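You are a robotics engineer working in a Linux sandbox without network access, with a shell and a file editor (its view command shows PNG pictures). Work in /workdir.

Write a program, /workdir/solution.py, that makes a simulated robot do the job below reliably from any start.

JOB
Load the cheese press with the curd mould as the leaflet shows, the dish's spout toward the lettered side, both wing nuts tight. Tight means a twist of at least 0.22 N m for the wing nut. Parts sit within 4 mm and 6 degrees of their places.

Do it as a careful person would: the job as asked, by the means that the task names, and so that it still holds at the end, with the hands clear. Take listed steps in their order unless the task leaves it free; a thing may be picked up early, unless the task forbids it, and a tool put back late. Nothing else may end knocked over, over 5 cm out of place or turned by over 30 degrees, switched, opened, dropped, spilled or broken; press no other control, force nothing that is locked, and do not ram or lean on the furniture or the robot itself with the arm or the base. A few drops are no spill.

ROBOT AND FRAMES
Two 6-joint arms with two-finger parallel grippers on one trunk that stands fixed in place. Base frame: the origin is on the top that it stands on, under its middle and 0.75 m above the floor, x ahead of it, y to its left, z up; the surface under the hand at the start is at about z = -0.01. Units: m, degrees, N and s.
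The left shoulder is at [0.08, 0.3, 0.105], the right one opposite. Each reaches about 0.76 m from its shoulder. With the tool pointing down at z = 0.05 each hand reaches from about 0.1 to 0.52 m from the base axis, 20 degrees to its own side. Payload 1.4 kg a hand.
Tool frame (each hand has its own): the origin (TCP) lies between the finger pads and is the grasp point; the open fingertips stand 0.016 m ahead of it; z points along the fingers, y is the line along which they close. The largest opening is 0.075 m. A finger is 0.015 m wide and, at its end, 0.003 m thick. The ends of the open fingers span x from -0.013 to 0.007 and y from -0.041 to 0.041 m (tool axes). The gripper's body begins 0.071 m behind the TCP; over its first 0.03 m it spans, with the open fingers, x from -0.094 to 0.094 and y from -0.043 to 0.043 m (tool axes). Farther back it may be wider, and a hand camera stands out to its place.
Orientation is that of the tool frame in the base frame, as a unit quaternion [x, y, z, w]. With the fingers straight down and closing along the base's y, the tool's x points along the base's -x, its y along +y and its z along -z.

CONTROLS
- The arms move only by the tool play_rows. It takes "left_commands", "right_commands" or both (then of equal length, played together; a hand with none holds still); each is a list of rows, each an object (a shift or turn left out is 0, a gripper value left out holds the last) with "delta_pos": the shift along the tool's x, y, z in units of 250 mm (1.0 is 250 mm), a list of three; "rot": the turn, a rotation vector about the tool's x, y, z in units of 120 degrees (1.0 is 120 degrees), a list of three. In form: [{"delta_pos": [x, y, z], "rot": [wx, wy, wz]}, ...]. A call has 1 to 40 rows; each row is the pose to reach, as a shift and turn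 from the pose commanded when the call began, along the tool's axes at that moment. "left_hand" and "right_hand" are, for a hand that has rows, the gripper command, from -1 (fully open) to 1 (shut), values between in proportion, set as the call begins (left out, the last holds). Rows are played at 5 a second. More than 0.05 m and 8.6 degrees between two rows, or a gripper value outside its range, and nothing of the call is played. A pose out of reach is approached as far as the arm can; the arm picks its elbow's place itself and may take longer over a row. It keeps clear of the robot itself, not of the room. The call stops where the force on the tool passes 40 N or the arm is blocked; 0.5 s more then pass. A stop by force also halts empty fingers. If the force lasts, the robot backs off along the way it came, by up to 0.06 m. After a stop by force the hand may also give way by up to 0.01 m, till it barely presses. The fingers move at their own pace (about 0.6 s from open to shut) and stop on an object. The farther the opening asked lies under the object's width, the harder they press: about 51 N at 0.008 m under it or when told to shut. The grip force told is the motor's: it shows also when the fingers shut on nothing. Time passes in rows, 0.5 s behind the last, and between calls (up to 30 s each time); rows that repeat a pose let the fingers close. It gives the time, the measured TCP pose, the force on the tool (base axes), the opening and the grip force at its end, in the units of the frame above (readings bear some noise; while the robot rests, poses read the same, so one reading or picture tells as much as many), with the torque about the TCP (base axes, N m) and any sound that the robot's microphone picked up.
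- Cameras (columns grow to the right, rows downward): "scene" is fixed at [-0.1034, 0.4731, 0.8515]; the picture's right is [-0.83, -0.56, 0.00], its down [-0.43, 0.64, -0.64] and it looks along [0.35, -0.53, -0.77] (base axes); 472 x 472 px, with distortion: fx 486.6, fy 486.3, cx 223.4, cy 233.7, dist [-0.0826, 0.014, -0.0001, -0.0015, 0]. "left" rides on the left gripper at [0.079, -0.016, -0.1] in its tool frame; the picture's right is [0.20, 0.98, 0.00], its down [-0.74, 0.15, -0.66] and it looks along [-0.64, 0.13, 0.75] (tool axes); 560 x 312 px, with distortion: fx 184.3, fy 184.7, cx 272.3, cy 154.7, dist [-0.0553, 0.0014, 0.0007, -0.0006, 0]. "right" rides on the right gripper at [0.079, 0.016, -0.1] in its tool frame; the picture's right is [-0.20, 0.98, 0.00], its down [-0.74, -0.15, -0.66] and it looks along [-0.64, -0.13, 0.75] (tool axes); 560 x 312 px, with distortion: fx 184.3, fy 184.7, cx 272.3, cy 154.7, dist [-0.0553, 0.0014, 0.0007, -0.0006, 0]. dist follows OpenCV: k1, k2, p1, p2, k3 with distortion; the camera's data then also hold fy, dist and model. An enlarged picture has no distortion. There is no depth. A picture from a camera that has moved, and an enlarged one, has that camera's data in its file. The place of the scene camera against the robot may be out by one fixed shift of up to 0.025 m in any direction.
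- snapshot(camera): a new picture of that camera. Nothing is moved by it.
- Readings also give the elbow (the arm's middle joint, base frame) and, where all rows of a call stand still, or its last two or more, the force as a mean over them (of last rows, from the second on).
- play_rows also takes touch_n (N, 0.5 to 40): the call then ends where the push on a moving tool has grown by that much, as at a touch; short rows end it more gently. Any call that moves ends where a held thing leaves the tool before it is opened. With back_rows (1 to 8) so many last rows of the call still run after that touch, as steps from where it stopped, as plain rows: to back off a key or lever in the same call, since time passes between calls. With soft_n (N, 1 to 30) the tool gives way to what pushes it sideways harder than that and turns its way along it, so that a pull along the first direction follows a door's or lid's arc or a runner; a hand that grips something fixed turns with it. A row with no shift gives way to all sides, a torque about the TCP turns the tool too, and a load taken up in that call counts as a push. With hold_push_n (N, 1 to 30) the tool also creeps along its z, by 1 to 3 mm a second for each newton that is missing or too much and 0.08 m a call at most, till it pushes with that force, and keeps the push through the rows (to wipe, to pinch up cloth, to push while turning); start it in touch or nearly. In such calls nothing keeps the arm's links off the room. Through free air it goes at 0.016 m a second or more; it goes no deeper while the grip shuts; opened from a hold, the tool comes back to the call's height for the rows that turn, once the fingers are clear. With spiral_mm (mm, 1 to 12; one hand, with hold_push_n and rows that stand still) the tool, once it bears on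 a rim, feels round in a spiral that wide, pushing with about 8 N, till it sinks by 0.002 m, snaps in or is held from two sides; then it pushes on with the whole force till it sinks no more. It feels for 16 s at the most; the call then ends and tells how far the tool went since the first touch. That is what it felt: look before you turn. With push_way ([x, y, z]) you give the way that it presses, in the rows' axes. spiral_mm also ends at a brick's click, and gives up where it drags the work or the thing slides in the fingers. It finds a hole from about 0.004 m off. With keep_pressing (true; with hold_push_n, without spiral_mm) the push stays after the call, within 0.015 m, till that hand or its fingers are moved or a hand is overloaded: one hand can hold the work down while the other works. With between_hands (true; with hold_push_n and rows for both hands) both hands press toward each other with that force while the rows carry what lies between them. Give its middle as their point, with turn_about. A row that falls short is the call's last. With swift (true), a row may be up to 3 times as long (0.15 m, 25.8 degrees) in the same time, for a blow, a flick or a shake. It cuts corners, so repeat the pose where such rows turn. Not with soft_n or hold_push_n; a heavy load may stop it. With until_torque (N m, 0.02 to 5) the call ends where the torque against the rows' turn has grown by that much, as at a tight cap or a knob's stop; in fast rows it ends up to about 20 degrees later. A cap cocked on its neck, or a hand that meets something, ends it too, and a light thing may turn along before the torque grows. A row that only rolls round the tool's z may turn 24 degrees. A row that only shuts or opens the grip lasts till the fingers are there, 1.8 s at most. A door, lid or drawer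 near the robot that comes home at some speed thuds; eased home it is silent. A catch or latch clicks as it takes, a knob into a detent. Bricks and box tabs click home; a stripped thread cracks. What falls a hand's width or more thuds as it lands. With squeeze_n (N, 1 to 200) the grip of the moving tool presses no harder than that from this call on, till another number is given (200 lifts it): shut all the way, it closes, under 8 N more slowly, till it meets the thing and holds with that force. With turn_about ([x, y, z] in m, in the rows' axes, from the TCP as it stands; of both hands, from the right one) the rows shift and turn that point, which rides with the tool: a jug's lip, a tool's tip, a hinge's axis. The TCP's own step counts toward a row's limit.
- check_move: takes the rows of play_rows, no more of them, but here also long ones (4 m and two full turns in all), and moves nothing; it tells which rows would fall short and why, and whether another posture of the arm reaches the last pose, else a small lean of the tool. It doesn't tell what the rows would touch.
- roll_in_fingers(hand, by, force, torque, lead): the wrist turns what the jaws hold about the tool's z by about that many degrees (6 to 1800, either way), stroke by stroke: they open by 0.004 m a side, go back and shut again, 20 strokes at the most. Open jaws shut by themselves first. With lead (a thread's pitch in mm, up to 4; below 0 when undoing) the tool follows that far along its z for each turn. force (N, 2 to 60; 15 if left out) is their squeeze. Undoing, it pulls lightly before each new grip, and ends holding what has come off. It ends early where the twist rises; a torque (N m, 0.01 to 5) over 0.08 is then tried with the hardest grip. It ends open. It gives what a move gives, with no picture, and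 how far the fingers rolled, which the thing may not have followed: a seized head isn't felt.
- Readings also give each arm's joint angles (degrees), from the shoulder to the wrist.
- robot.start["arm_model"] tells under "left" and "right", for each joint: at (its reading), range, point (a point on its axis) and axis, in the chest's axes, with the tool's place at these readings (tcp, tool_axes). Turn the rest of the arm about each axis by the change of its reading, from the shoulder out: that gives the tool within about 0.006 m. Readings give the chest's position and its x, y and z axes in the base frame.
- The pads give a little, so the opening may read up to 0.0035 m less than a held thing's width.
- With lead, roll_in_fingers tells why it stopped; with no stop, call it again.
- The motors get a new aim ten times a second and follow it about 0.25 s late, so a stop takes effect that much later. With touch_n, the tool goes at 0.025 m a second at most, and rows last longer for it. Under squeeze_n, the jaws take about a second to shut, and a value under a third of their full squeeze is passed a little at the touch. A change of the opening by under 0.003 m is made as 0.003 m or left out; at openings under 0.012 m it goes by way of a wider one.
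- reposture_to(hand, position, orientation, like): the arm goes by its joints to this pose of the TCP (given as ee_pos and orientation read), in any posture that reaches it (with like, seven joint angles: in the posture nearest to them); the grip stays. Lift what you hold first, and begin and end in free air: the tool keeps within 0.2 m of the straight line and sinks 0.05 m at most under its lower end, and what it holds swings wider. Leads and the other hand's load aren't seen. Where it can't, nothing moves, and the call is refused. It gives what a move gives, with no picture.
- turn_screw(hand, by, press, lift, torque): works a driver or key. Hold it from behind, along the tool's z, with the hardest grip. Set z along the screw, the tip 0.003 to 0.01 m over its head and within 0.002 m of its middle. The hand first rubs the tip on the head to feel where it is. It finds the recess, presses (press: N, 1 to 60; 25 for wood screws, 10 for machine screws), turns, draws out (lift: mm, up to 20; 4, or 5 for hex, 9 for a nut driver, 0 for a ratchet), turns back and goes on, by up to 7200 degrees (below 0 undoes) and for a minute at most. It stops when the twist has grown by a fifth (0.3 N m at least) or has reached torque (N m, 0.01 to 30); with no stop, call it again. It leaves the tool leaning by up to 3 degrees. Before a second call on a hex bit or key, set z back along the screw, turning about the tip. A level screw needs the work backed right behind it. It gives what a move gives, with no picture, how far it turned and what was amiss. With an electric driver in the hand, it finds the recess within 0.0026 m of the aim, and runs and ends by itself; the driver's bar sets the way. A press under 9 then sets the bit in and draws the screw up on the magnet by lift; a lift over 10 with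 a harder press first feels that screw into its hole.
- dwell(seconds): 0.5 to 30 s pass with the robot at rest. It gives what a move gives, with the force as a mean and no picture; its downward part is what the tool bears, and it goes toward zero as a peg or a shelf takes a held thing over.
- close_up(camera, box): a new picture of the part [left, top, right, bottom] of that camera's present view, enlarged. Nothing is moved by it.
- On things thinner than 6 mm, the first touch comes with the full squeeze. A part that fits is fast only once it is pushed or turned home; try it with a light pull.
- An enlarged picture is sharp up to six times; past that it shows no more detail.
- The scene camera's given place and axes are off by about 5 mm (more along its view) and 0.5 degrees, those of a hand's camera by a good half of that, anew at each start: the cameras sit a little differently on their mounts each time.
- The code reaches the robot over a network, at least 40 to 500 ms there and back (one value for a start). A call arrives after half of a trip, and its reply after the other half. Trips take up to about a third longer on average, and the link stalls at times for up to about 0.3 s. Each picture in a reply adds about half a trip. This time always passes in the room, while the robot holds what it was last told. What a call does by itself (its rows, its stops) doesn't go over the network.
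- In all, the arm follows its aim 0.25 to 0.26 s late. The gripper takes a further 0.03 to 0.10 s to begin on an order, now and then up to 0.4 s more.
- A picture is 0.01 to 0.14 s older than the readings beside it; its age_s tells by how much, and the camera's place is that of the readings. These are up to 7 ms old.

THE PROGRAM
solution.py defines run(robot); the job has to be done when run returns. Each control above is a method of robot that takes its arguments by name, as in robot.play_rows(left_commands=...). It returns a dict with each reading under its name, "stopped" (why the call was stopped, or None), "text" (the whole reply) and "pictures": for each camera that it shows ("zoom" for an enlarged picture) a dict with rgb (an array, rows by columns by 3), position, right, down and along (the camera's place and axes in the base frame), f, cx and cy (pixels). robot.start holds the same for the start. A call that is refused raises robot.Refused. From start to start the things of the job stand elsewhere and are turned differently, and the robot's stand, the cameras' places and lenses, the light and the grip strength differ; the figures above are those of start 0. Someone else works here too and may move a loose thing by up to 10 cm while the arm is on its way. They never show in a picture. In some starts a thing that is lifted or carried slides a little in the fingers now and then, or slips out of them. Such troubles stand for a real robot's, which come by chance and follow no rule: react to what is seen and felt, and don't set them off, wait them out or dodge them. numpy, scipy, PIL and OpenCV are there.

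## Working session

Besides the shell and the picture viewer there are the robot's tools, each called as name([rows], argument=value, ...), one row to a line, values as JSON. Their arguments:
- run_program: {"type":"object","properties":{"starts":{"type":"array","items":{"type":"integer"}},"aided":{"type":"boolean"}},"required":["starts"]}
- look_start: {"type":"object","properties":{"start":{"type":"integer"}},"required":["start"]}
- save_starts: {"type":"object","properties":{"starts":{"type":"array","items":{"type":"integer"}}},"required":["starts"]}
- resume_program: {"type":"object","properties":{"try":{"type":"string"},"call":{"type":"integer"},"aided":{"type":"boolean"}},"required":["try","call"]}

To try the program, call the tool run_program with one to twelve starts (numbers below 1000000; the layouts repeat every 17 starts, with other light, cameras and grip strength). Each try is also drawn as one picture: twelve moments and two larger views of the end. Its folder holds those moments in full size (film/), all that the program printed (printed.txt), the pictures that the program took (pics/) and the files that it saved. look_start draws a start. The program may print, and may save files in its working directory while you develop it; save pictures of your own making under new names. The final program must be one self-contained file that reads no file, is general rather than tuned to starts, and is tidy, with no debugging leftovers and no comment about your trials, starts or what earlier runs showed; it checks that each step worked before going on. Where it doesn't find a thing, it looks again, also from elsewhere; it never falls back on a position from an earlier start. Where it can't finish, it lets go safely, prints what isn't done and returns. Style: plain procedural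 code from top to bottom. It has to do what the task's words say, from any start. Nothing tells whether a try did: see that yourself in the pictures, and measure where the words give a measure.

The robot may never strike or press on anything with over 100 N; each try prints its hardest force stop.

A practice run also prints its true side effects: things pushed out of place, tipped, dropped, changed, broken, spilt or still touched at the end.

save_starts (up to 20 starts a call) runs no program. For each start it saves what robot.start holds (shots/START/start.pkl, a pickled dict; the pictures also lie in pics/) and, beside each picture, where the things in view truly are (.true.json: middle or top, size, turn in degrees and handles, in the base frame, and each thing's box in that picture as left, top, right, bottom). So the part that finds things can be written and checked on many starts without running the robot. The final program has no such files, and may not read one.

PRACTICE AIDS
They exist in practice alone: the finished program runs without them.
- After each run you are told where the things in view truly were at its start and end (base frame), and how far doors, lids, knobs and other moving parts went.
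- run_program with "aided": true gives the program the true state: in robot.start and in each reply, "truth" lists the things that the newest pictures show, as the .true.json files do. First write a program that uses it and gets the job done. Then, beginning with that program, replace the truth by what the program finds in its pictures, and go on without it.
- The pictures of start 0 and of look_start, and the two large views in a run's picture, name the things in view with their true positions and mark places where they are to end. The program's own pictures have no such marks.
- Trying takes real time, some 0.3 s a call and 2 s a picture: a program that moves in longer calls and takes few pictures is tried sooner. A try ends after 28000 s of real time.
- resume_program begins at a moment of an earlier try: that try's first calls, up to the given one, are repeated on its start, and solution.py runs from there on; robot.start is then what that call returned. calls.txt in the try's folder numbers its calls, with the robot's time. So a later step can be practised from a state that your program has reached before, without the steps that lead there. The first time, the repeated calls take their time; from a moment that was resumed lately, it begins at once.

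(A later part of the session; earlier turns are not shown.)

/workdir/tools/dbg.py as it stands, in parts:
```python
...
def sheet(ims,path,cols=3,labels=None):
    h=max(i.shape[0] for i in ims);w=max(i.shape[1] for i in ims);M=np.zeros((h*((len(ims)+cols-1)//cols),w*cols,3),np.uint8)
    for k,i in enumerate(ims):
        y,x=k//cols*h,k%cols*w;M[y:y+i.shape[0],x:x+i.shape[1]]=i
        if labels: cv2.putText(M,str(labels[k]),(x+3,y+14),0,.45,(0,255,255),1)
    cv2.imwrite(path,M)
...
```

```bash
cd /workdir && cat src/j_handling.py
```

```text
# ---------------------------------------------------------------- taking

def observe(hand, name, slack, views, anew=False):
    """Corrects a resting thing's pose and the arm's errors by the hand's pictures; False if it doesn't show."""
    T, views = THINGS[name], [past_hand(hand, view) for view in views]
    fit, share, info = fit_part(views, name, T, seeming(hand, T, slack), anew)
    if not convincing(views, name, fit, share, 0.1):
        return False
    turned = gap(T, fit)[5]
    THINGS[name] = adopt(hand, nudged(T, np.r_[np.zeros(5), turned * (abs(turned) > 10)]), fit, info, slack)
    return True


def spot(robot, hand, name):
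    """Looks at a loose part where it was last seen and around there; False if it isn't there."""
    T, on_table = THINGS[name], THINGS[name][2, 3] < 0.01
    THINGS[name] = upright(T, 0) if on_table else T
    for across, yaw in ((0.002, 4), (0.012, 90)):
        slack = spread_of(across, *((0.0004, 0.2) if on_table else (0.001, 1)), 0 if kind_of(name) in ROUND else yaw)
        view = look_at(robot, hand, name, 0.004 + 2 * np.sqrt(np.trace(seeming(hand, T, slack)[:2, :2])))
        if observe(hand, name, slack, [view], anew=yaw > 10):
            return True
    return False


def bore_on_top(robot, hand):
    return hollow_shows(look_at(robot, hand, 'block'), 'block', THINGS['block'] @ FALLEN['block-upturned'])


def gripping(hand):
    return ARMS[hand]['opening'] > 0.0008


def check_hold(robot, hand, views=()):
    """Fits the held part in the hand's pictures, as it may have shifted between the pads; False if that fails."""
    arm, here = ARMS[hand], tool(hand)
    name, T = arm['load'], here @ arm['hold']
    pads = here @ shift(z=0.008)
    J = np.kron(np.eye(2), here[:3, :3])
    J[:3, 3:] = np.radians(np.cross(here[:3, :3].T, T[:3, 3] - pads[:3, 3]).T)
    for doubt in (1, 2.5, 5) if gripping(hand) else ():
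        cov = J @ np.diag((doubt * np.array([0.002, 0.0005, 0.002, 1.5, 3, 1.5])) ** 2) @ J.T
        cov[5, 5] += 10 ** 2 * (kind_of(name) == 'nut')
        guesses = [pads @ shift(z=0.002 * doubt * out) @ turn(y=2.5 * doubt * tip) @ inv(pads) @ T
                   for out, tip in ((0, 1), (0, -1), (1, 0), (1, 1), (1, -1))]
        if doubt > 1 or not views:
            views = [look_at(robot, hand, name, 0.006 * doubt)]
        seen = [posed(hand, view) for view in views]
        fit, share, _ = fit_part(seen, name, T, cov, guesses=guesses)
        if convincing(seen, name, fit, share, 0.1):
            arm['hold'] = inv(here) @ fit
            return True
    return False


def shut_on(robot, hand, name, opening):
    """Shuts the jaws on the part; False if they are stopped, or have a nut by a wing's faces or its thin flange."""
    shut = jaws(robot, hand, 0)
    if kind_of(name) != 'nut':
        return shut
    if 0.017 < ARMS[hand]['opening'] < 0.03:
        jaws(robot, hand, opening)
        settle(robot, hand, shift(z=0.0025) @ tool(hand), tries=2)
        spot(robot, hand, name)
        shut = jaws(robot, hand, 0)
    return shut and (0.01 < ARMS[hand]['opening'] < 0.017 or ARMS[hand]['opening'] > 0.03)


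def precarious(hand):
    """Whether the jaws have a nut's hub at the pads' edge, from where it would creep out."""
    arm = ARMS[hand]
    hub = carry(arm['hold'], (0, 0, 0.009))
    return kind_of(arm['load']) == 'nut' and arm['opening'] < 0.03 and abs(hub[0]) > 0.0035


def take(robot, name, hand, G, opening):
    """Takes the part with the tool at G in its frame and lifts it; False if it has moved or didn't come along."""
    arm, was, top = ARMS[hand], THINGS[name], height_of(name)

    def gripped():
        return upright(THINGS[name]) @ G

    def above(tips):
        return shift(z=tips - carry(G, (0, 0, TIP))[2]) @ gripped()

    heights = max(0.11 - was[2, 3], top + 0.03), top + 0.016, top + 0.006
    travel(robot, hand, leaned(hand, above(heights[0]), room=4))
    arm['halt'] = None
    for tips in heights:
        if not spot(robot, hand, name):
            forget(name)
            return False
        if name == 'block' and name in LAST_SEEN and bore_on_top(robot, hand):
            THINGS['block-upturned'] = THINGS.pop(name)
            return False
        moved = gap(was, THINGS[name])
        if np.linalg.norm(moved[:2]) > 0.015 or abs(moved[5]) > 10:
            return False
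        settle(robot, hand, above(tips), 0.003 + 0.03 * (tips - top), tries=2)
    glide(robot, hand, gripped(), 0.25, free=False)
    for _ in range(3):
        if arm['halt'] or settle(robot, hand, gripped(), 0.0012, tries=3) > 0.004:
            arm['shunned'].append(angles(hand, gripped()))
            glide(robot, hand, above(top + 0.02))
            return False
        if not spot(robot, hand, name) or np.linalg.norm(gap(tool(hand), gripped())[:3]) < 0.0022:
            break
    if not shut_on(robot, hand, name, opening):
        arm['shunned'].append(arm['q'])
        jaws(robot, hand, opening)
        glide(robot, hand, above(top + 0.02))
        return False
    offset = inv(tool(hand)) @ THINGS[name]
    arm.update(load=name, hold=shift(y=inv(G)[1, 3] - offset[1, 3]) @ offset, release=opening, light=arm['sag'].copy())
    loosen(hand, 0.3)
    glide(robot, hand, shift(z=0.04) @ tool(hand), 0.3)
    if check_hold(robot, hand) and not precarious(hand):
        return True
    if gripping(hand):
        glide(robot, hand, was @ inv(offset), 0.3, free=False)
        arm['shunned'].append(arm['q'])
        let_go(robot, hand)
    return False


def let_go(robot, hand):
    """Opens the jaws and draws them up out of the part."""
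    arm = ARMS[hand]
    name = arm['load']
    THINGS[name] = pose_of(name)
    jaws(robot, hand, arm['release'])
    arm.update(load=None, sag=arm['light'])
    loosen(hand, 0.3)
    rise = THINGS[name][2, 3] + height_of(name) + 0.018 - carry(tool(hand), (0, 0, TIP))[2]
    glide(robot, hand, shift(z=rise) @ tool(hand), 0.3)


def holder(name):
    return next(hand for hand, arm in ARMS.items() if arm['load'] == name)


# ---------------------------------------------------------------- placing

def best_turn(hand, goal, turned, rise, skip=()):
    """The goal, turned in the way that suits the present hold best."""
    arm, goals = ARMS[hand], goal @ turns(2, turned)
    return turned[np.argmin(strain(hand, arm['load'], goals @ inv(arm['hold']), arm['release'], rise, skip))]


def marks_of(hand):
    """The points of the held part's foot that have to meet their places, in the tool's frame."""
    arm = ARMS[hand]
    return carry(arm['hold'], [(0, y, 0) for y in (RODS if arm['load'] == 'bar' else [0])])


def holding_at(hand, T):
    """The tool's pose that has the held part at T, tipped as far as the wrist needs."""
    return tool(hand, leaned(hand, T @ inv(ARMS[hand]['hold']), T[:3, 3]))


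def set_down(robot, hand, goal):
    """Lowers the held part to the table at goal."""
    name = ARMS[hand]['load']
    if goal is None:
        raise Trouble(f'there is no free place for the {name}')
    goal = goal @ turn(z=best_turn(hand, goal, ALIKE[kind_of(name)], 0.03))
    travel(robot, hand, angles(hand, holding_at(hand, shift(z=0.07) @ goal)))
    check_hold(robot, hand)
    settle(robot, hand, holding_at(hand, shift(z=0.012) @ goal), 0.004, marks_of(hand), 1)
    if not gripping(hand):
        raise Trouble(f'the {name} has slipped out')
    glide(robot, hand, holding_at(hand, shift(z=-0.004) @ goal), 0.1, free=False)
    let_go(robot, hand)
    THINGS[name] = upright(THINGS[name], 0)
    if tilt_of(goal) > 10:
        forget(name)


def rods_for(name):
    return RODS if name == 'bar' else [y for y, nut in zip(RODS, PARTS[5:]) if nut == name]


def in_sight(hand, T, points):
    """The share of the points that the hand's camera would see past the held part with the tool at T."""
    arm = ARMS[hand]
    view = dict(CAMERAS[hand], T=T @ arm['mount'])
    cover = [(fingers(arm['opening'])[1], T), (SHAPES[kind_of(arm['load'])], T @ arm['hold'])]
    return np.mean(in_picture(view, pixel(view, points), 10) & ~covered(cover, view['T'][:3, 3], points))


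def lookout(hand, over):
    """Joint readings that hold the part at over, or beside it if it would hide the knob or rods that it goes on."""
    name = ARMS[hand]['load']
    rings = [ring(0.008, ROD_TOP, y=y) for y in rods_for(name)] + [ring(0.014, 0.113)] * (name == 'block')
    if not rings:
        return angles(hand, holding_at(hand, over))
    points = carry(THINGS['press'], np.vstack(rings)[:, :3])
    steps = corners(np.arange(-5, 6) * 0.014, np.arange(-3, 4) * 0.02, [0])
    q = np.array([angles(hand, holding_at(hand, over @ shift(*step))) for step in steps])
    able = (spare(hand, q) > 2) & (arm_room(hand, q, solids(skip=[name])) > 0.015)
    seen = np.array([in_sight(hand, T, points) for T in tool(hand, q)])
    return q[np.argmax(able * (1 + seen) - 3 * np.linalg.norm(steps, axis=1))]


def sight_rod(robot, hand, y, views):
    """Corrects the arm's errors by a look at the bar, which shows how far off the rod's end is, then at that end."""
    press, bar, end = THINGS['press'], seat_of('bar'), THINGS['press'] @ shift(0, y, ROD_TOP)
    views = [past_hand(hand, view) for view in [look_at(robot, hand, 'bar'), *views]]
    fit, share, _ = best_fit(views, SHAPES['bar'], bar, spread_of(0.004, 0.004, 1, 1), hiders('bar', 'press'))
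    if share > 0.4:
        press = shift(*gap(end, fit @ inv(bar) @ end)[:3]) @ press
        fit = refine(views, dict(SHAPES['press'], edges=rod_end(y)), press, spread_of(0.0007, 0.0007, 0, 0), 0.0015,
                     hiders('press'))[0]
        loosen(hand, 0.3)
        adopt(hand, end, fit @ shift(0, y, ROD_TOP), np.linalg.inv(spread_of(0.0007, 0.0007, 1, 1)),
              spread_of(0.0002, 0.0002, 0.3, 0.3))


def sight_seat(robot, hand, press_too=True):
    """Looks at the held part, the press and what the part goes on."""
    name = ARMS[hand]['load']
    support = SEAT[kind_of(name)][0]
    views = [look_at(robot, hand, thing, 0.006) for thing in (name, support) if thing != 'press']
    for y in rods_for(name):
        rod = carry(THINGS['press'], rod_end(y)[:, :3])
        if in_sight(hand, tool(hand), rod) > 0.1:
            views.append(close_up(robot, hand, rod, 0.012))
    if not check_hold(robot, hand, views):
        raise Trouble(f'the {name} has slipped')
    if press_too:
        sight_press(robot, hand, views)
    if support != 'press':
        observe(hand, support, spread_of(0.0007, 0.0004, 0.3, 0), views)
    if kind_of(name) == 'nut':
        sight_rod(robot, hand, *rods_for(name), views)


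def lifted(hand, seat):
    """How high the held part's foot still is above its seat."""
    return carry(tool(hand), marks_of(hand))[:, 2].max() - seat[2, 3]


def lower(robot, hand, seat, height):
    """Eases the held part toward so high above its seat, and gives how high it then is."""
    ease(robot, hand, angles(hand, holding_at(hand, shift(z=height) @ seat)), free=False)
    return lifted(hand, seat)


def stir(robot, hand, seat, radius):
    """Rubs the held part lightly round its seat's mouth in a spiral, out and back, so that it drops in."""
    name = ARMS[hand]['load']
    T = upright(seat, pose_of(name)[2, 3] - 0.004)
    out = np.linspace(0.001, radius, int(radius / 0.00017))
    size, a = np.r_[out, out[::-1], 0], np.r_[out, out[::-1] + 0.0006, 0] * 2 * np.pi / 0.0012
    swing = np.degrees(size / ROD_Y) * 0.7 * np.sin(0.62 * a) * (name == 'bar')
    path = [angles(hand, holding_at(hand, nudged(T, np.r_[r * np.cos(b), r * np.sin(b), 0, 0, 0, w])))
            for r, b, w in zip(size, a, swing)]
    drive(robot, hand, path, free=False)


def line_up(robot, hand, turned, hover, press_too=True):
    """Brings the held part to hover just over its seat's mouth, turned by so much; gives the seat as last seen.

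    Without press_too, the press is looked at only from beside the seat, where the part hides less of it.
    """
    name = ARMS[hand]['load']
    depth = SEAT[kind_of(name)][2]

    def over(height):
        return shift(z=depth + height) @ seat_of(name) @ turn(z=turned)

    travel(robot, hand, lookout(hand, over(0.03)))
    sight_seat(robot, hand)
    if name in ('block', 'bar'):
        glide(robot, hand, tool(hand, lookout(hand, over(0.022))))
        sight_seat(robot, hand)
        glide(robot, hand, holding_at(hand, over(0.022)))
    settle(robot, hand, holding_at(hand, over(0.013)), 0.002, marks_of(hand), 2)
    for look in range(5):
        sight_seat(robot, hand, press_too)
        T = holding_at(hand, over(hover))
        miss = carry(tool(hand), marks_of(hand)) - carry(T, marks_of(hand))
        if np.linalg.norm(miss * (1, 1, 0.3), axis=1).max() < 0.0008 + 0.0002 * look:
            break
        if settle(robot, hand, T, 0.0008, marks_of(hand), 3) > 0.006:
            raise Trouble(f'the {name} cannot be brought over its place')
    return over(-depth)


def sink(robot, hand, seat, depth):
    """Lowers the held part into its seat's mouth, rubbing it about if it catches; False if it stays out."""
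    lower(robot, hand, seat, depth - 0.007)
    for radius, dip in ((0.003, 0.003), (0.005, 0.002), (None, 0.001)):
        if depth > 0.01 and depth - 0.009 < lifted(hand, seat) < depth:
            lower(robot, hand, seat, depth - 0.013)
        if lifted(hand, seat) < depth - (0.009 if depth > 0.01 else dip):
            return True
        if radius:
            stir(robot, hand, seat, radius)
    return False


def shift_bar(robot, hand, seat, depth):
    """Lines the bar up anew by the scene camera when it has caught on the rods' ends; False if that doesn't show it."""
    T = shift(z=depth - lifted(hand, seat)) @ pose_of('bar')
    views = [look_at(robot, 'scene', 'press', 0.02)]
    press = fit_press(views, spread_of(0.001, 0.001, 0.4, 0.3))[0]
    views = [look_at(robot, 'scene', 'bar', 0.015)]
    fit, share, _ = fit_part(views, 'bar', press @ inv(THINGS['press']) @ T, spread_of(0.004, 0.0007, 0.7, 1.5))
    if not convincing(views, 'bar', fit, share, 0.3):
        return False
    ARMS[hand]['hold'] = inv(tool(hand)) @ THINGS['press'] @ inv(press) @ fit
    glide(robot, hand, shift(z=0.006) @ tool(hand), 0.2, free=False)
    return settle(robot, hand, holding_at(hand, shift(z=depth + 0.004) @ seat), 0.0008, marks_of(hand), 3) < 0.003


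def place(robot, name):
    """Sets the held part on its seat, as near to the press's middle as that lets it go."""
    hand, depth = holder(name), SEAT[name][2]
    for attempt in range(4):
        turned = best_turn(hand, seat_of(name), end_turns(name), depth + 0.006, ['mould'])
        seat = line_up(robot, hand, turned, 0.004, name != 'bar' or attempt % 2 == 0)
        sunk = sink(robot, hand, seat, depth)
        if not sunk and name == 'bar' and shift_bar(robot, hand, seat, depth):
            sunk = sink(robot, hand, seat, depth)
        if sunk:
            home = shift(*THINGS['press'][:2, 3] - seat[:2, 3]) @ seat
            if depth > 0.01:
                glide(robot, hand, holding_at(hand, shift(z=0.006) @ home), 0.15, free=False)
                for height in (0.003, -0.001):
                    lower(robot, hand, home, height)
            if lifted(hand, home) < 0.012:
                return let_go(robot, hand)
        glide(robot, hand, holding_at(hand, shift(z=depth + 0.03) @ seat), 0.2)
    raise Trouble(f'the {name} does not go into its place')


def shows_seated(robot, hand, name):
    """Whether the hand's camera shows the part in its place."""
    seat = seat_of(name)
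    seat = seat @ turn(z=min(ALIKE[name], key=lambda a: abs(wrap(yaw_of(inv(seat) @ THINGS[name]) - a))))
    views = [look_at(robot, hand, name)]
    sight_press(robot, hand, views)
    for guess in (upright(THINGS[name], seat[2, 3]), seat, THINGS[name]):
        THINGS[name] = guess
        if observe(hand, name, spread_of(0.002, 0.001, 0.8, 0 if name in ROUND else 2), views):
            off = gap(seat, THINGS[name])
            return (np.linalg.norm(THINGS[name][:2, 3] - THINGS['press'][:2, 3]) < 0.003 and off[2] < 0.0025
                    and np.linalg.norm(off[3:5]) < (1.5 if name == 'dish' else 2.5)
                    and (name in ROUND or abs(off[5]) < 3)
                    and (name != 'dish' or spout_shows([posed(hand, views[0])], THINGS[name])))
    return False


def seated(robot, name):
    """Whether the part shows in its place, from where the hand at work is or else from elsewhere."""
    middle = THINGS['press'][:2, 3]
    hand = min(HANDS, key=lambda hand: (ARMS[hand]['parked'], np.linalg.norm(ARMS[hand]['foot'] - middle)))
    tried = [ARMS[hand]['q']]
    while not shows_seated(robot, hand, name):
        if len(tried) == 3 or not go_look(robot, hand, skin(name, seat_of(name))[:, :3], avoid=tried):
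            return False
        tried.append(ARMS[hand]['q'])
    return True


def in_the_way(name):
    """A loose part that stands where this one has to go, or None."""
    body = skin(kind_of(name), seat_of(name))[:, :3]
    for other in PARTS:
        if other in THINGS and other not in PLACED + [name]:
            bulk = [(THINGS[other] @ frame, *sizes) for frame, *sizes in BULK[kind_of(other)]]
            if distance(body, bulk).min() < 0.006:
                return other
    return None


def next_move(name):
    """The part to take next (a fallen one, one in this one's way, or itself), its stopover or None, and the grip."""
    fallen = next((thing for thing in THINGS if kind_of(thing) in FALLEN), None)
    moved = fallen or in_the_way(name) or name
    grip = best_grip(name, seat_of(name), end_turns(name), True) if moved == name else [np.inf]
    strained, aside = raised(moved) if fallen else stopover(moved) if grip[0] > 5.5 else (np.inf, None)
    if strained + 2.5 < grip[0]:
        grip = best_grip(moved, aside, ALIKE[kind_of(moved)], False)
    else:
        aside = None
    if grip[0] > 40:
        forget(moved)
        raise Trouble(f'the {moved} is out of reach')
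    return moved, aside, grip[1:]


def permitted(robot, hand, T):
    """Whether the robot, which keeps its distance from itself, would bring the tool down to T with room to spare."""
    park(robot, other_than(hand))
    way = route(hand, leaned(hand, shift(z=0.1) @ T, room=4))
    if way is None:
        return False
    around = [leaned(hand, shift(*step) @ T) for step in corners((-0.005, 0.005), (-0.005, 0.005), [0])]
    path = np.vstack([way[::len(way) // 34 + 1], way[-1], around])
    return 'fall short' not in robot.check_move(**rows_for(hand, in_range(hand, path)))['text']


def get(robot, name):
    """Takes the part in a grip that suits its seat, or first moves it or what is in its way; True once it is held."""
    for _ in range(25):
        moved, aside, (hand, G, opening) = next_move(name)
        bearings_taken(robot, hand)
        jaws(robot, hand, opening)
        if permitted(robot, hand, THINGS[moved] @ G):
            taken = take(robot, moved, hand, G, opening)
            if taken and aside is not None:
                set_down(robot, hand, aside)
            return taken and aside is None
        ARMS[hand]['shunned'].append(angles(hand, THINGS[moved] @ G))
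    raise Trouble(f'the {name} cannot be got at')


def tip_up(robot):
    """Stands the lying mould on its foot by pushing the top of its rim over with the shut fingertips."""
    name = 'mould-lying'
    if distance(carry(THINGS[name], [(-0.0825, 0, 0.02)]), solids(skip=[name, 'table']))[0] < 0.025:
        raise Lost('the mould has fallen over, with no room to stand it up')
    arc = [carry(shift(-0.04, 0, -0.014) @ turn(y=-angle), (0.08, 0, 0.085)) for angle in range(0, 56, 5)]
    tips = np.array([shift(*tip) for tip in (arc[0] + (0.02, 0, 0.05), arc[0] + (0.02, 0, 0), *arc)])
    leans = corners(range(-20, 41, 10), range(-40, 41, 10), range(-90, 91, 30))
    paths = np.array([tips @ turn(y=a) @ turn(x=b) @ turn(z=c) @ leaning(0) for a, b, c in leans])
    poor = np.sum(((leans - (15, 0, 0)) / (25, 30, 120)) ** 2, 1)
    totals = {hand: strain(hand, name, THINGS[name] @ paths[:, 1::3], 0, 0.05).max(1) + poor for hand in HANDS}
    hand = min(HANDS, key=lambda hand: totals[hand].min())
    path = paths[np.argmin(totals[hand])]
    if totals[hand].min() > 40:
        raise Lost('the mould has rolled out of reach')
    bearings_taken(robot, hand)
    jaws(robot, hand, 0)
    travel(robot, hand, angles(hand, THINGS[name] @ path[0]))
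    was = THINGS[name]
    if spot(robot, hand, name) and abs(gap(was, THINGS[name])[5]) < 10:
        for T in path[:2]:
            settle(robot, hand, THINGS[name] @ T, 0.002, tries=2)
        drive(robot, hand, [leaned(hand, THINGS[name] @ T) for T in path[2:]], 0.15, free=False)
        glide(robot, hand, shift(z=0.03) @ tool(hand))
    THINGS['mould'] = THINGS.pop(name) @ shift(-0.0825)
    park(robot, hand)
    forget('mould')


def at_seat(name):
    return name in PARTS and name in THINGS and np.linalg.norm(gap(seat_of(name), pose_of(name))[:3]) < 0.015


def stuck(robot, hand):
    """Whether the held part stays in its seat against a gentle pull."""
    T = pose_of(ARMS[hand]['load'])
    if not at_seat(ARMS[hand]['load']) or lower(robot, hand, T, 0.011) > 0.004:
        return False
    lower(robot, hand, T, 0)
    return True


def empty_hands(robot):
    """After a mishap: sets down what a hand still holds, and forgets the place of what it has lost."""
    for hand, arm in ARMS.items():
        name = arm['load']
        if name and gripping(hand) and not stuck(robot, hand):
            arm['shunned'].append(arm['q'])
            elsewhere = THINGS[name][2, 3] > 0.01 or name in LAST_SEEN
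            set_down(robot, hand, (stopover if name in PARTS else raised)(name)[1] if elsewhere else THINGS[name])
        elif at_seat(name):
            let_go(robot, hand)
        elif name:
            forget(name)
            arm.update(load=None, sag=arm['light'])
            park(robot, hand)


def bring(robot, name, put, check):
    """Takes the part and has put() set it in its place, over again until check() finds it there."""
    why = f'the {name} does not sit right'
    for _ in range(12):
        try:
            empty_hands(robot)
            find(robot)
            if at_seat(name) and check(robot, name):
                return PLACED.append(name)
            if 'mould-lying' in THINGS:
                tip_up(robot)
            elif not missing() and get(robot, name):
                put(robot, name)
        except Lost:
            raise
        except (Trouble, robot.Refused) as trouble:
            why = trouble
    raise Trouble(why)
```

```bash
cd /workdir && python3 tools/show.py 040_start69 19 31 42 52 -c 2 -s 1.4; cat tools/show.py; ls runs/040_start69; cat runs/040_start69/printed.txt | tail -20
```

```text
"""show.py run n n n ... [-c cols] [-s scale] [-raw]: the kept views with their fits (prior not drawn)"""
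import sys;sys.path.insert(0,'/workdir/tools')
from dbg import *
import os
if os.path.exists("/tmp/a.png"): os.remove("/tmp/a.png")
a=sys.argv[1:];opt=lambda k,d:(float(a.pop(a.index(k)+1)),a.remove(k))[0] if k in a else d
cols=int(opt('-c',2));sc=opt('-s',1);raw=opt('-raw',0);gain=opt('-g',1)
g=load_src();V=views('/workdir/runs/'+a[0],set(map(int,a[1:])));ims=[];L=[]
for n in map(int,a[1:]):
    d=V[n];v=d['view'];fits=d.get('fits') or []
    im=draw(g,v,[] if raw else [(f[0] if isinstance(f[0],dict) else g['kind_of'](f[0]),v['T']@g['inv'](f[5])@f[3]) for f in fits[-3:]],gain=gain)
    ims.append(cv2.resize(im,None,fx=sc,fy=sc,interpolation=cv2.INTER_AREA if sc<1 else cv2.INTER_CUBIC));L.append('%d %s'%(n,' '.join('%s %.2f'%(f[0] if isinstance(f[0],str) else '',f[4]) for f in fits)))
sheet(ims,'/tmp/a.png',cols,L);print(ims[0].shape)
calls.txt
film
film.png
log.txt
pics
printed.txt
solution.py
views.pklTraceback (most recent call last):
  File "/workdir/tools/show.py", line 10, in <module>
    d=V[n];v=d['view'];fits=d.get('fits') or []
      ~^^^
IndexError: list index out of range
```

View /tmp/a.png

```text
The path /tmp/a.png does not exist. Please provide a valid path.
```

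```bash
cd /workdir && cat tools/dbg.py; cat > tools/pics.py <<'E'
"""pics.py run name name ... [-c cols] [-s scale]: sheet of pictures from the run's pics folder"""
import sys;sys.path.insert(0,'/workdir/tools')
from dbg import *
import glob
a=sys.argv[1:];opt=lambda k,d:(float(a.pop(a.index(k)+1)),a.remove(k))[0] if k in a else d
cols=int(opt('-c',2));sc=opt('-s',1);ims=[];L=[]
for n in a[1:]:
    for f in sorted(glob.glob('/workdir/runs/%s/pics/%03d_*.png'%(a[0],int(n)))):
        im=cv2.imread(f)[:,:,::-1];ims.append(cv2.resize(im,None,fx=sc,fy=sc,interpolation=cv2.INTER_AREA if sc<1 else cv2.INTER_CUBIC));L.append(f.split('/')[-1])
sheet(ims,'/tmp/a.png',cols,L)
E
python3 tools/pics.py 040_start69 19 31 42 52 -c 2 -s 1.3
```

```text
import json,pickle,glob,sys
def load_src(*names):
    g={}
    for p in sorted(glob.glob('/workdir/src/*.py')):
        if not names or p.split('/')[-1][0] in names: exec(compile(open(p).read(),p,'exec'),g)
    return g
import numpy as np,cv2
np.set_printoptions(precision=4,suppress=True,linewidth=160)
def picture(p):
    c=json.load(open(p.replace('.png','.json')));c['rgb']=cv2.imread(p)[...,::-1].copy();return c
def draw(g,view,items,s=1,gain=1.0,others=()):
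    im=np.clip(view['rgb'][...,::-1]*255*gain,0,255).astype(np.uint8)
    im=cv2.resize(im,None,fx=s,fy=s,interpolation=cv2.INTER_CUBIC)
    cols=[(0,0,255),(0,255,0),(255,255,0),(255,0,255),(0,255,255),(255,128,0),(0,128,255),(255,255,255)]
    for k,(b,T) in enumerate(items):
        b=g['SHAPES'][b] if isinstance(b,str) else b
        for p in (g['traced'](view,b,T,others)[1]+.5)*s-.5:
            x,y=int(round(p[0])),int(round(p[1]));im[y:y+(2 if s>1 else 1),x:x+2]=cols[k%8]
    return im
def sheet(ims,path,cols=3,labels=None):
    h=max(i.shape[0] for i in ims);w=max(i.shape[1] for i in ims);M=np.zeros((h*((len(ims)+cols-1)//cols),w*cols,3),np.uint8)
    for k,i in enumerate(ims):
        y,x=k//cols*h,k%cols*w;M[y:y+i.shape[0],x:x+i.shape[1]]=i
        if labels: cv2.putText(M,str(labels[k]),(x+3,y+14),0,.45,(0,255,255),1)
    cv2.imwrite(path,M)
def truth(s):
    T={}
    for c in('scene','left','right'):
        for t in json.load(open(f'/workdir/shots/{s%17}/pics/000_{c}.true.json'))['things']: T[(t['name'],tuple(t['centre']))]=t
    return list(T.values())

def plot(series,title='',size=(320,260)):
    W,H=size;im=np.full((H,W,3),255,np.uint8)
    X=np.concatenate([s[0] for s in series]);Y=np.concatenate([s[1] for s in series])
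    lo=np.array([X.min(),Y.min()]);hi=np.array([X.max(),Y.max()])+1e-9
    f=lambda x,y:(int(36+(x-lo[0])/(hi[0]-lo[0])*(W-44)),int(H-18-(y-lo[1])/(hi[1]-lo[1])*(H-34)))
    for a in(0,1):
        st=10**np.floor(np.log10((hi[a]-lo[a])/2));st*=2 if (hi[a]-lo[a])/st>10 else 1
        for v in np.arange(np.ceil(lo[a]/st),hi[a]/st)*st:
            p,q=(f(v,lo[1]),f(v,hi[1])) if a==0 else (f(lo[0],v),f(hi[0],v))
            cv2.line(im,p,q,(150,150,150) if abs(v)<1e-9 else (225,225,225));cv2.putText(im,'%g'%round(v,5),(p[0]-8,H-4) if a==0 else (1,p[1]+3),0,.32,(0,0,0))
    cols=[(0,0,220),(0,150,0),(220,0,0),(200,0,200),(0,150,200),(0,0,0)]
    for k,s in enumerate(series):
        P=[f(x,y) for x,y in zip(s[0],s[1])]
        for p in P: cv2.circle(im,p,2,cols[k%6],-1)
        if len(s)>2: cv2.polylines(im,[np.array(P)],False,cols[k%6])
    cv2.putText(im,title,(40,11),0,.4,(0,0,0));return im

def views(path,only=None):
    V=pickle.load(open(path if path.endswith('pkl') else path+'/views.pkl','rb'))
    for k,d in enumerate(V):
        if only is not None and k not in only: continue
        v=d['view'];im=d.pop('rgb')
        if im.ndim<3: im=cv2.imdecode(im,1)
        v.setdefault('open',np.ones((1,1),np.float32))
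        v['rgb']=im.astype(np.float32)/255
        v['lab']=cv2.GaussianBlur(cv2.cvtColor(v['rgb'],cv2.COLOR_RGB2LAB),(0,0),0.9)
    return V
def restore(g,d):
    g['THINGS'].clear();g['THINGS'].update(d['things']);g['ERRORS'].update(d['errors']);g['ARMS'].update(d['arms'])
KIND={'whey dish':'dish','curd mould':'mould','follower plate':'follower','pressure block':'block','press bar':'bar','wing nut':'nut','cheese press leaflet':'leaflet'}
EXTRA={12:[dict(name='wing nut',centre=[.055,.079,.006],yaw=-120)],16:[dict(name='wing nut',centre=[.261,-.151,.009],yaw=7)]}
def true_poses(g,s):
    out=[]
    for t in truth(s)+EXTRA.get(s%17,[]):
        k=KIND[t['name']];T=g['shift'](*t['centre'][:2])@g['turn'](z=t['yaw']-(90 if k in('dish','bar') else 0))
        if k=='dish': T=T@g['shift'](-.015)
        out.append((k,T))
    return out
def mm(g): return (np.asarray(g)*[1e3,1e3,1e3,1,1,1][:len(g)]).round(1)
def survey_run(s): return '/workdir/runs/%s_start%d'%('010' if s<9 else '011',s)
```

View /tmp/a.png

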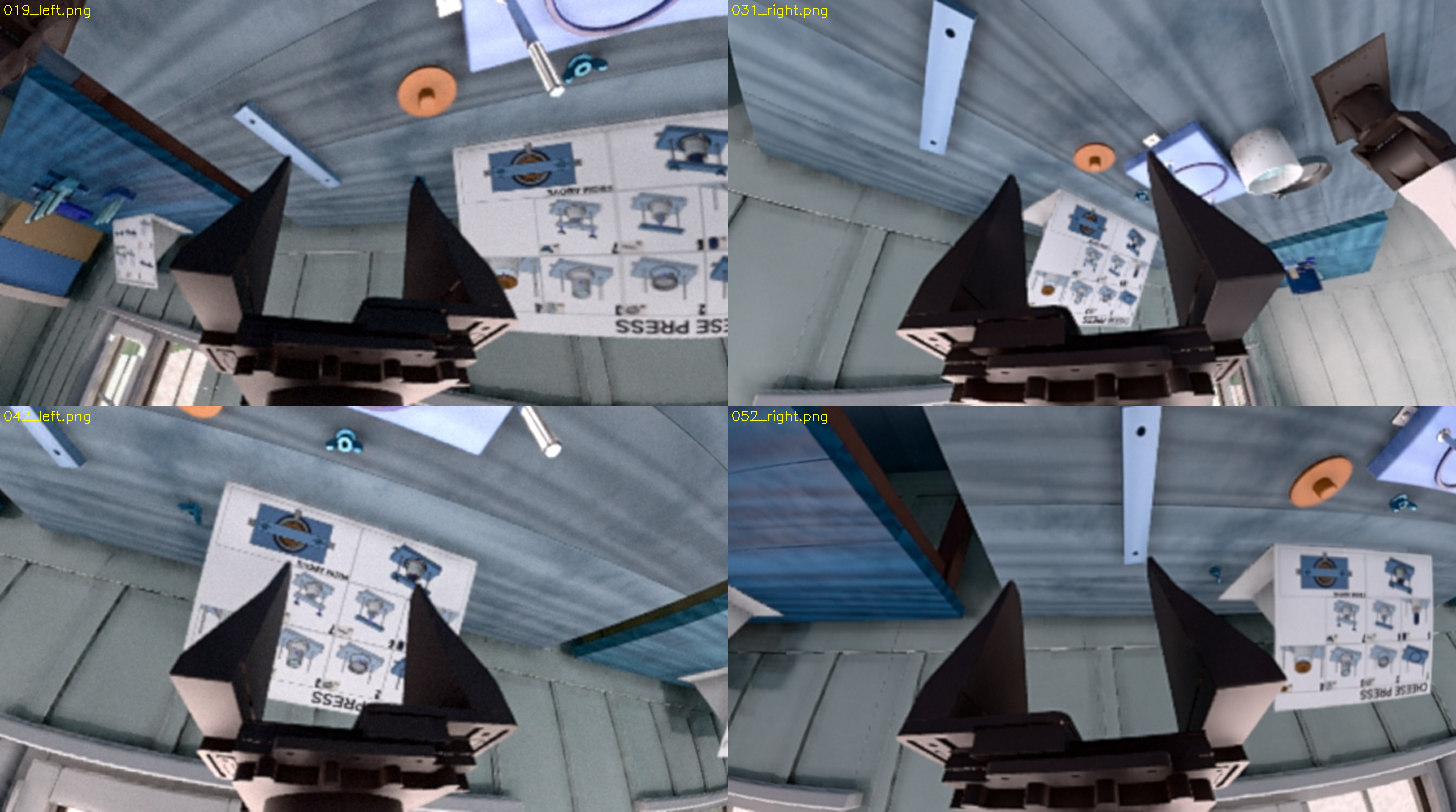

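```bash
cd /workdir && cat src/f_robot.py src/g_looking.py
```

```text
# ---------------------------------------------------------------- moving

NOW = {}
FRICTION = np.array([0.5, 0.85, 0.95, 0.9, 0.65, 0.65])  # degrees by which a joint trails its aim
WIDEST = 0.075


class Trouble(Exception):
    """A step can't be done."""


class Lost(Trouble):
    """A part is out of sight or out of reach for good."""


def note(reply):
    NOW.update(reply)
    for hand in HANDS:
        T = shift(*NOW[hand + '_ee_pos'])
        T[:3, :3] = Rotation.from_quat(NOW[hand + '_orientation']).as_matrix()
        ARMS[hand].update(q=joints(hand, T), opening=NOW[hand + '_opening'])
    return reply


def loosen(hand, degrees):
    """Lets the joints' offsets drift a little, as they do with posture and load, and the first by its backlash."""
    k = np.arange(21)[ARMS[hand]['offsets']]
    ERRORS['cov'][k, k] += np.maximum(degrees * np.array([0.5, 0.6, 0.7, 1, 1, 1]), (0.15, 0, 0, 0, 0, 0)) ** 2


def steady(robot, hand, aim):
    """Gives the arm a known aim again, after a stop has reset it."""
    arm = ARMS[hand]
    arm.update(aim=in_range(hand, aim), lead=np.zeros(6))
    T = links(hand, arm['aim'])[1]
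    try:
        note(robot.reposture_to(hand=hand, position=T[:3, 3].tolist(), like=list(NOW[hand + '_joint angles']),
                                orientation=Rotation.from_matrix(T[:3, :3]).as_quat().tolist()))
    except robot.Refused:
        arm['aim'] = arm['q']


def rows_for(hand, aims):
    """Joint aims as rows, whose rotation vectors run on without a jump past half a turn."""
    rows, last = [], np.zeros(3)
    for T in inv(links(hand, ARMS[hand]['aim'])[1]) @ links(hand, aims)[1]:
        last = min((rotvec(T), rotvec(T) - 360 * unit(rotvec(T))), key=lambda v: np.linalg.norm(v - last))
        rows.append(dict(delta_pos=(T[:3, 3] / 0.25).tolist(), rot=(last / 120).tolist()))
    return {hand + '_commands': rows}


def play(robot, hand, aims, **how):
    """Plays joint aims as rows; False if the robot stopped short."""
    arm = ARMS[hand]
    for first in range(0, len(aims), 40):
        part, before = aims[first:first + 40], arm['q']
        reply = note(robot.play_rows(**rows_for(hand, part), **how))
        moved = np.abs(arm['q'] - before)
        loosen(hand, min(0.06 * np.sqrt(moved.max()), 0.4) + min(0.012 * moved[:3].max(), 0.5))
        if reply['stopped'] or 'out of reach' in reply['text']:
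            arm['halt'] = reply['stopped'] or 'out of reach'
            steady(robot, hand, arm['q'] + arm['sag'])
            steady(robot, other_than(hand), ARMS[other_than(hand)]['aim'])
            if arm['load'] and 'left the tool' in arm['halt']:
                raise Trouble(f'the {arm["load"]} has slipped out')
            return False
        arm['aim'] = part[-1]
    return True


def in_range(hand, q):
    low, high = ARMS[hand]['range']
    return np.clip(q, low + 1.2, high - 1.2)


def drive(robot, hand, path, pace=1.0, free=True, wait=0, **how):
    """Takes the arm through a path of joint readings after wait rows, each joint's aim leading it by its friction.

    In free air, some of what it then still trails by is taken for sag and made up for from there on.
    """
    arm = ARMS[hand]
    if spare(hand, np.array(path)).min() < min(spare(hand, arm['q']), 0) - 3:
        raise Trouble(f'the {hand} arm cannot reach so far')
    q = paced(hand, np.vstack([arm['q'], path]), pace)
    aims = [arm['aim']] * (1 + wait)
    for step, goal in zip(np.diff(q, axis=0), q[1:]):
        arm['lead'] = np.clip(arm['lead'] + 8 * step, -FRICTION, FRICTION)
        aims.append(in_range(hand, goal + arm['lead'] + arm['sag']))
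    done = play(robot, hand, paced(hand, np.array(aims + aims[-1:]), 1.5)[1:], **how)
    if done and free:
        arm['sag'] += 0.3 * np.clip(arm['aim'] - arm['q'] - arm['lead'] - arm['sag'], -2, 2)
    return done


def glide(robot, hand, T, pace=0.4, **how):
    """Moves the tool to T in a straight line."""
    here = tool(hand)
    step = gap(here, T)
    count = int(np.linalg.norm(step[:3]) / 0.012 + np.linalg.norm(step[3:]) / 5) + 1
    path = [leaned(hand, nudged(here, step * k / count), room=2.0) for k in range(1, count + 1)]
    return drive(robot, hand, path, pace, **how)


def ease(robot, hand, goal, free=True):
    """A short, exact move: the joints' aims quiver about the goal less and less, which undoes their friction."""
    arm, rows = ARMS[hand], 20
    k = np.arange(rows)[:, None]
    middle = arm['q'] + (goal - arm['q']) * np.minimum((k + 1) / (0.4 * rows), 1) + arm['sag']
    quiver = FRICTION * (1, 1, -1, 1, 1, 1) * (1.3 - 0.8 * k / rows) * (-1) ** (k // 2)
    aims = in_range(hand, np.vstack([middle + quiver, middle[-1]]))
    arm['lead'] = np.zeros(6)
    done = play(robot, hand, paced(hand, np.vstack([arm['aim'], aims]), 1.5)[1:])
    if done and free:
        arm['sag'] += 0.85 * np.clip(arm['aim'] - arm['q'] - arm['sag'], -1.5, 1.5)
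    return done


def settle(robot, hand, T, within=0.001, marks=((0, 0, 0.01),), tries=4):
    """Corrects the tool's pose till some points that ride on it are within so much of their places; gives the miss."""
    arm, goal = ARMS[hand], leaned(hand, T, carry(T, marks).mean(0), 2.5)
    T, start, sag = tool(hand, goal), tool(hand), arm['sag'].copy()
    if np.linalg.norm(gap(start, T)[:3]) > 0.008:
        glide(robot, hand, T)
        if np.linalg.norm(gap(tool(hand), T)[:3]) > 0.02:
            arm.update(sag=sag, shunned=arm['shunned'] + [goal])
            glide(robot, hand, start)
            raise Trouble(f'the {hand} arm was held up')
        sag = arm['sag'].copy()
    for attempt in range(tries + 1):
        off = np.linalg.norm((carry(tool(hand), marks) - carry(T, marks)) * (1, 1, 0.6), axis=1).max()
        if off < within and np.linalg.norm(gap(tool(hand), T)[3:]) < 0.4 + 600 * within or attempt == tries:
            break
        if not ease(robot, hand, goal):
            break
    if off > within + 0.002:
        arm['sag'] = sag
    return off


def jaws_at(hand, opening):
    """The order for the jaws; with a squeeze given they shut gently."""
    return {hand + '_hand': float(np.clip(1 - 2 * opening / WIDEST, -1, 1)), 'squeeze_n': 200}


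def jaws(robot, hand, opening):
    return play(robot, hand, np.tile(ARMS[hand]['aim'], (3, 1)), **jaws_at(hand, opening))


def travel(robot, hand, goal):
    """Goes to the joint readings goal by a clear way, with the other arm out of it, and backs off if it is held up."""
    arm = ARMS[hand]
    if goal is not arm['rest']:
        park(robot, other_than(hand))
    way, sag, start = route(hand, goal), arm['sag'].copy(), arm['q']
    if way is None:
        arm['shunned'].append(goal)
        raise Trouble(f'there is no clear way for the {hand} arm')
    arm['parked'] = False
    if not drive(robot, hand, way, 0.8 if arm['load'] else 1.2):
        raise Trouble(f'the {hand} arm was stopped')
    if np.linalg.norm(gap(tool(hand), tool(hand, goal))[:3]) > 0.035:
        arm['sag'] = sag
        passed = np.vstack([start, way[:np.argmin(np.linalg.norm(way - arm['q'], axis=1))]])
        drive(robot, hand, passed[::-1][:5], 0.6, free=False)
        raise Trouble(f'the {hand} arm was held up')
    arm['parked'] = goal is arm['rest']


def park(robot, hand):
    if not ARMS[hand]['parked']:
        travel(robot, hand, ARMS[hand]['rest'])


def wake(robot):
    """Sets up what is kept of the robot."""
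    learn_arms(robot.start)
    note(robot.start)
    for kept in (THINGS, PLACED, LAST_SEEN, TURNED):
        kept.clear()
    for arm in ARMS.values():
        arm.update(aim=arm['q'], lead=np.zeros(6), sag=np.zeros(6), load=None, hold=None, parked=False, sighted=False,
                   halt=None, shunned=[])
    learn_cameras(robot.start)


# ---------------------------------------------------------------- looking

CAMERAS = {}


def fingers(opening):
    """The two fingers' edges and bodies in the tool's frame."""
    edges, lumps = [], []
    for s in (1, -1):
        outer = [(0.007, s * (opening / 2 + y), z) for y, z in
                 ((0.0015, 0.014), (0.0042, -0.003), (0.0087, -0.02), (0.0165, -0.038), (0.0229, -0.054))]
        inner = [(x, s * (opening / 2 + y), z) for x, y, z in
                 ((-0.0035, -0.0006, 0.014), (-0.0202, -0.0004, -0.005), (-0.0379, 0.0008, -0.025))]
        for chain, out in ((outer, (0, s, 0)), (inner, (0, -s, 0))):
            edges += [line(p, q, out, light=1, pitch=0.002) for p, q in zip(chain, chain[1:])]
        tip = [(0.0045, s * (opening / 2 + y), 0.016) for y in (0, 0.0015)]
        edges.append(line(*tip, (0, 0, 1), light=1))
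        lumps.append(np.array([(x, s * (opening / 2 + y), z) for x, y, z in (
            (0.0075, -0.001, 0.0168), (0.0075, 0.003, 0.0168), (-0.0045, -0.001, 0.0168), (-0.0045, 0.003, 0.0168),
            (-0.07, -0.001, -0.058), (0.0075, 0.001, -0.06), (0.0075, 0.024, -0.06), (-0.07, 0.01, -0.058))]))
    return shape(edges), shape([], lumps=lumps + [corners((-0.1, 0.007), (-0.065, 0.065), (-0.09, -0.058))])


def learn_cameras(start):
    """Keeps the lenses, and finds from the fingers in its picture how each hand camera sits on its mount."""
    for camera, picture in start['pictures'].items():
        CAMERAS[camera] = make_view(picture)
    for hand, arm in ARMS.items():
        view = dict(CAMERAS[hand], T=inv(links(hand, arm['q'])[1]) @ CAMERAS[hand]['T'])
        seen = refine([view], fingers(arm['opening'])[0], np.eye(4), spread_of(0.003, 0.003, 0.3, 0.3), 0.008)[0]
        arm['mount'] = inv(seen) @ view['T']


def screens(beams):
    """Round solids as things that hide what lies behind them."""
    return [(shape([], [(0, 0, 0, radius, 0, height)]), T) for T, a, _, radius, height in beams if a == 0]


def posed(camera, view=None):
    """The view (the camera's whole one if left out) with its place in the world and what covers it."""
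    view = dict(view or CAMERAS[camera], camera=camera)
    if camera == 'scene':
        return dict(view, T=CAMERAS['scene']['T'], cover=screens(fixtures() + arm_beams('left') + arm_beams('right')))
    T = tool(camera)
    return dict(view, T=T @ ARMS[camera]['mount'], cover=[(fingers(ARMS[camera]['opening'])[1], T)])


def snapshot(robot, camera):
    return posed(camera, make_view(note(robot.snapshot(camera=camera))['pictures'][camera]))


def close_up(robot, camera, points, pad=0.0):
    """An enlarged picture of the points and of what lies within pad of them."""
    view = posed(camera)
    size = np.array(view['lab'].shape[1::-1])
    uv = pixel(view, np.vstack([points + pad * k for k in np.vstack([np.eye(3), -np.eye(3)])]))
    low, high = np.clip(uv.min(0) - 3, 0, size), np.clip(uv.max(0) + 3, 0, size)
    half = size / 2 * np.clip(np.max((high - low) / size), 1 / 6, 1)
    middle = np.clip((low + high) / 2, half, size - half)
    box = [int(round(v)) for v in np.r_[middle - half, middle + half]]
    return posed(camera, make_view(note(robot.close_up(camera=camera, box=box))['pictures']['zoom']))


def hiders(*names):
    """The other things, as they may stand in front of these."""
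    return [(SHAPES[kind_of(other)], pose_of(other)) for other in THINGS if other not in names]


def covered(cover, eye, points):
    return np.any([hidden(body, carry(inv(T), eye), carry(inv(T), points)) for body, T in cover], 0)


def past_hand(hand, view):
    """A hand camera's enlarged view with the fingers and their load blanked out, so that these don't mislead."""
    view, load = posed(hand, view), ARMS[hand]['load']
    cover = view['cover'] + [(SHAPES[kind_of(name)], pose_of(name)) for name in [load] if name]
    h, w = view['lab'].shape[:2]
    cells = (np.dstack(np.meshgrid(np.arange(1.5, w, 4), np.arange(1.5, h, 4))) - view['centre']) / view['f']
    far = carry(view['T'], np.insert(cells.reshape(-1, 2), 2, 1, axis=1))
    blank = covered(cover, view['T'][:3, 3], far).reshape(cells.shape[:2]).astype(np.float32)
    return dict(view, open=cv2.resize(1 - cv2.dilate(blank, None), (w, h)))


def sway(hand, T):
    """How each of the robot's errors would displace a thing at T in the hand's pictures."""
    here = tool(hand)
    return np.stack([gap(T, here @ inv(tool(hand, errors=ERRORS['mean'] + step)) @ T) / 1e-3
                     for step in 1e-3 * np.eye(21)], 1)


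def fullest(views, body, T, others=()):
    return max(views, key=lambda view: len(traced(view, body, T, others)[0]))


def best_fit(views, body, T, cov, others=(), turned=(0,), guesses=()):
    """The best fit of the body around T; it is searched for first if it may be far off."""
    span, seeds = 2.5 * np.sqrt(max(cov[0, 0], cov[1, 1])), [T, *guesses]
    if span > 0.005 or len(turned) > 1:
        seeds += slide(fullest(views, body, T, others), body, T, span, turned, others, 2 + len(turned) // 10)
    fits = [refine(views, body, seed, cov, np.clip(span, 0.003, 0.008), others, T) for seed in seeds]
    return max(fits, key=lambda fit: fit[1])


def adopt(hand, T, fit, info, slack):
    """Shares the step from T to its fit between the robot's errors and the thing; gives the thing's pose."""
    H, P = sway(hand, T), ERRORS['cov']
    seen = inv(tool(hand)) @ fit
    weight = np.linalg.inv(H @ P @ H.T + slack)
    ERRORS['mean'] = ERRORS['mean'] + P @ H.T @ weight @ gap(T, fit)
    ERRORS['cov'] = P - P @ H.T @ (weight - weight @ np.linalg.solve(weight + info, weight)) @ H @ P
    return tool(hand) @ seen


def seeming(hand, T, slack):
    """How far from T a thing may seem to be, if it may truly be off by slack."""
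    H = sway(hand, T)
    return H @ ERRORS['cov'] @ H.T + slack


def look_at(robot, camera, name, pad=0.008):
    return close_up(robot, camera, skin(kind_of(name), pose_of(name))[:, :3], pad)


def fit_press(views, cov):
    """Fits the press with the round parts in it, and then its own edges alone, which are known more exactly."""
    T, names = THINGS['press'], ['press'] + PLACED[:4]
    loaded, others = joined([(SHAPES[name], inv(T) @ upright(THINGS[name])) for name in names]), hiders(*names)
    ends = [dict(loaded, edges=rod_end(y)) for y in RODS]
    guesses = [seed for end in ends
               for seed in slide(fullest(views[::-1], end, T, others), end, T, 0.01, others=others, keep=1)]
    turned = (-4, 0, 4) if cov[0, 0] + cov[1, 1] > 0.01 ** 2 else (0,)
    fit, share, info = best_fit(views, loaded, T, cov, others, turned, guesses)
    play = spread_of(0.0007, 0.0007, 0.2, 0.2)
    bare = dict(loaded, edges=SHAPES['press']['edges'])
    fit, _, more = refine(views, bare, fit, np.linalg.inv(np.linalg.inv(cov) + info) + play, 0.0015, others)
    return fit, share, more + info @ np.linalg.inv(np.eye(6) + play @ info)


def sight_press(robot, hand, views=()):
    """Corrects the arm's errors by a look at the press; False if it doesn't show."""
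    T, slack = THINGS['press'], spread_of(0.0002, 0.0002, 0.1, 0.05)
    cov = seeming(hand, T, slack)
    views = [look_at(robot, hand, 'press', 2 * np.sqrt(cov[0, 0] + cov[1, 1])), *views]
    for _ in range(3):
        cov = seeming(hand, T, slack)
        fit, share, info = fit_press([past_hand(hand, view) for view in views], cov)
        if share < 0.3:
            return False
        adopt(hand, T, fit, info, slack)
        if np.linalg.norm(gap(T, fit)[:3]) < 0.006:
            break
        loosen(hand, 0.5)
    return True


def vantage(hand, points, distances, avoid):
    """Joint readings from which the hand's camera sees the points: near the present ones, far from those in avoid."""
    arm, middle = ARMS[hand], points.mean(0)
    aims = [shift(*(-arm['mount'][:3, 3] - d * unit(np.array([-0.42, 0, 1])))) for d in distances]
    T = shift(*middle) @ turns(2, np.arange(0, 360, 15.0))[:, None, None] @ DOWN \
        @ turns(1, np.arange(-10, 46, 10.0))[:, None] @ np.array(aims)
    q = angles(hand, T.reshape(-1, 4, 4))
    q = q[spare(hand, q) > 4]
    if not len(q):
        return None
    T, obstacles = tool(hand, q), solids(hand)
    room = np.minimum(arm_room(hand, q, obstacles), ball_room(T, finger_balls(WIDEST), obstacles))
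    eyes = T @ arm['mount']
    slope = unit(eyes[:, :3, 3] - middle)[:, 2]
    cost = np.abs(q - arm['q']).max(1) / 150 + 3 * np.linalg.norm(eyes[:, :3, 3] - middle, axis=1) + 2 * (1 - slope)
    cost += 40 * np.maximum(0.045 - room, 0) + sum(2 * np.exp(-(np.abs(q - a).max(1) / 35) ** 2) for a in avoid)
    for k in np.argsort(cost)[:12]:
        if room[k] > 0.025 and route(hand, q[k]) is not None:
            return q[k]
    return None


def go_look(robot, hand, points, distances=(0.2, 0.26, 0.32), avoid=()):
    """Takes the hand to where it sees the points; False if there is no such place."""
    park(robot, other_than(hand))
    q = vantage(hand, points, distances, avoid)
    if q is not None:
        travel(robot, hand, q)
    return q is not None


def resting_place(hand):
    """Joint readings with the arm swung aside, where it hides least of the table from the scene camera."""
    arm = ARMS[hand]
    table = corners(np.arange(0.05, 0.55, 0.025), np.arange(-0.65, 0.66, 0.025), [0.02])
    worth = np.exp(-((table[:, 0] - 0.3) / 0.25) ** 2 - (table[:, 1] / 0.6) ** 2)
    foot = stand() @ shift(*arm['foot'])
    options = [leaned(hand, foot @ turn(z=swing * arm['side']) @ shift(reach, 0, 0.23) @ DOWN, room=6)
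               for swing in (85, 100, 115, 130) for reach in (0.26, 0.3, 0.34)]
    return min(options, key=lambda q: worth @ covered(screens(arm_beams(hand, q)), CAMERAS['scene']['T'][:3, 3], table)
               + 0.01 * abs(q[0]))
```

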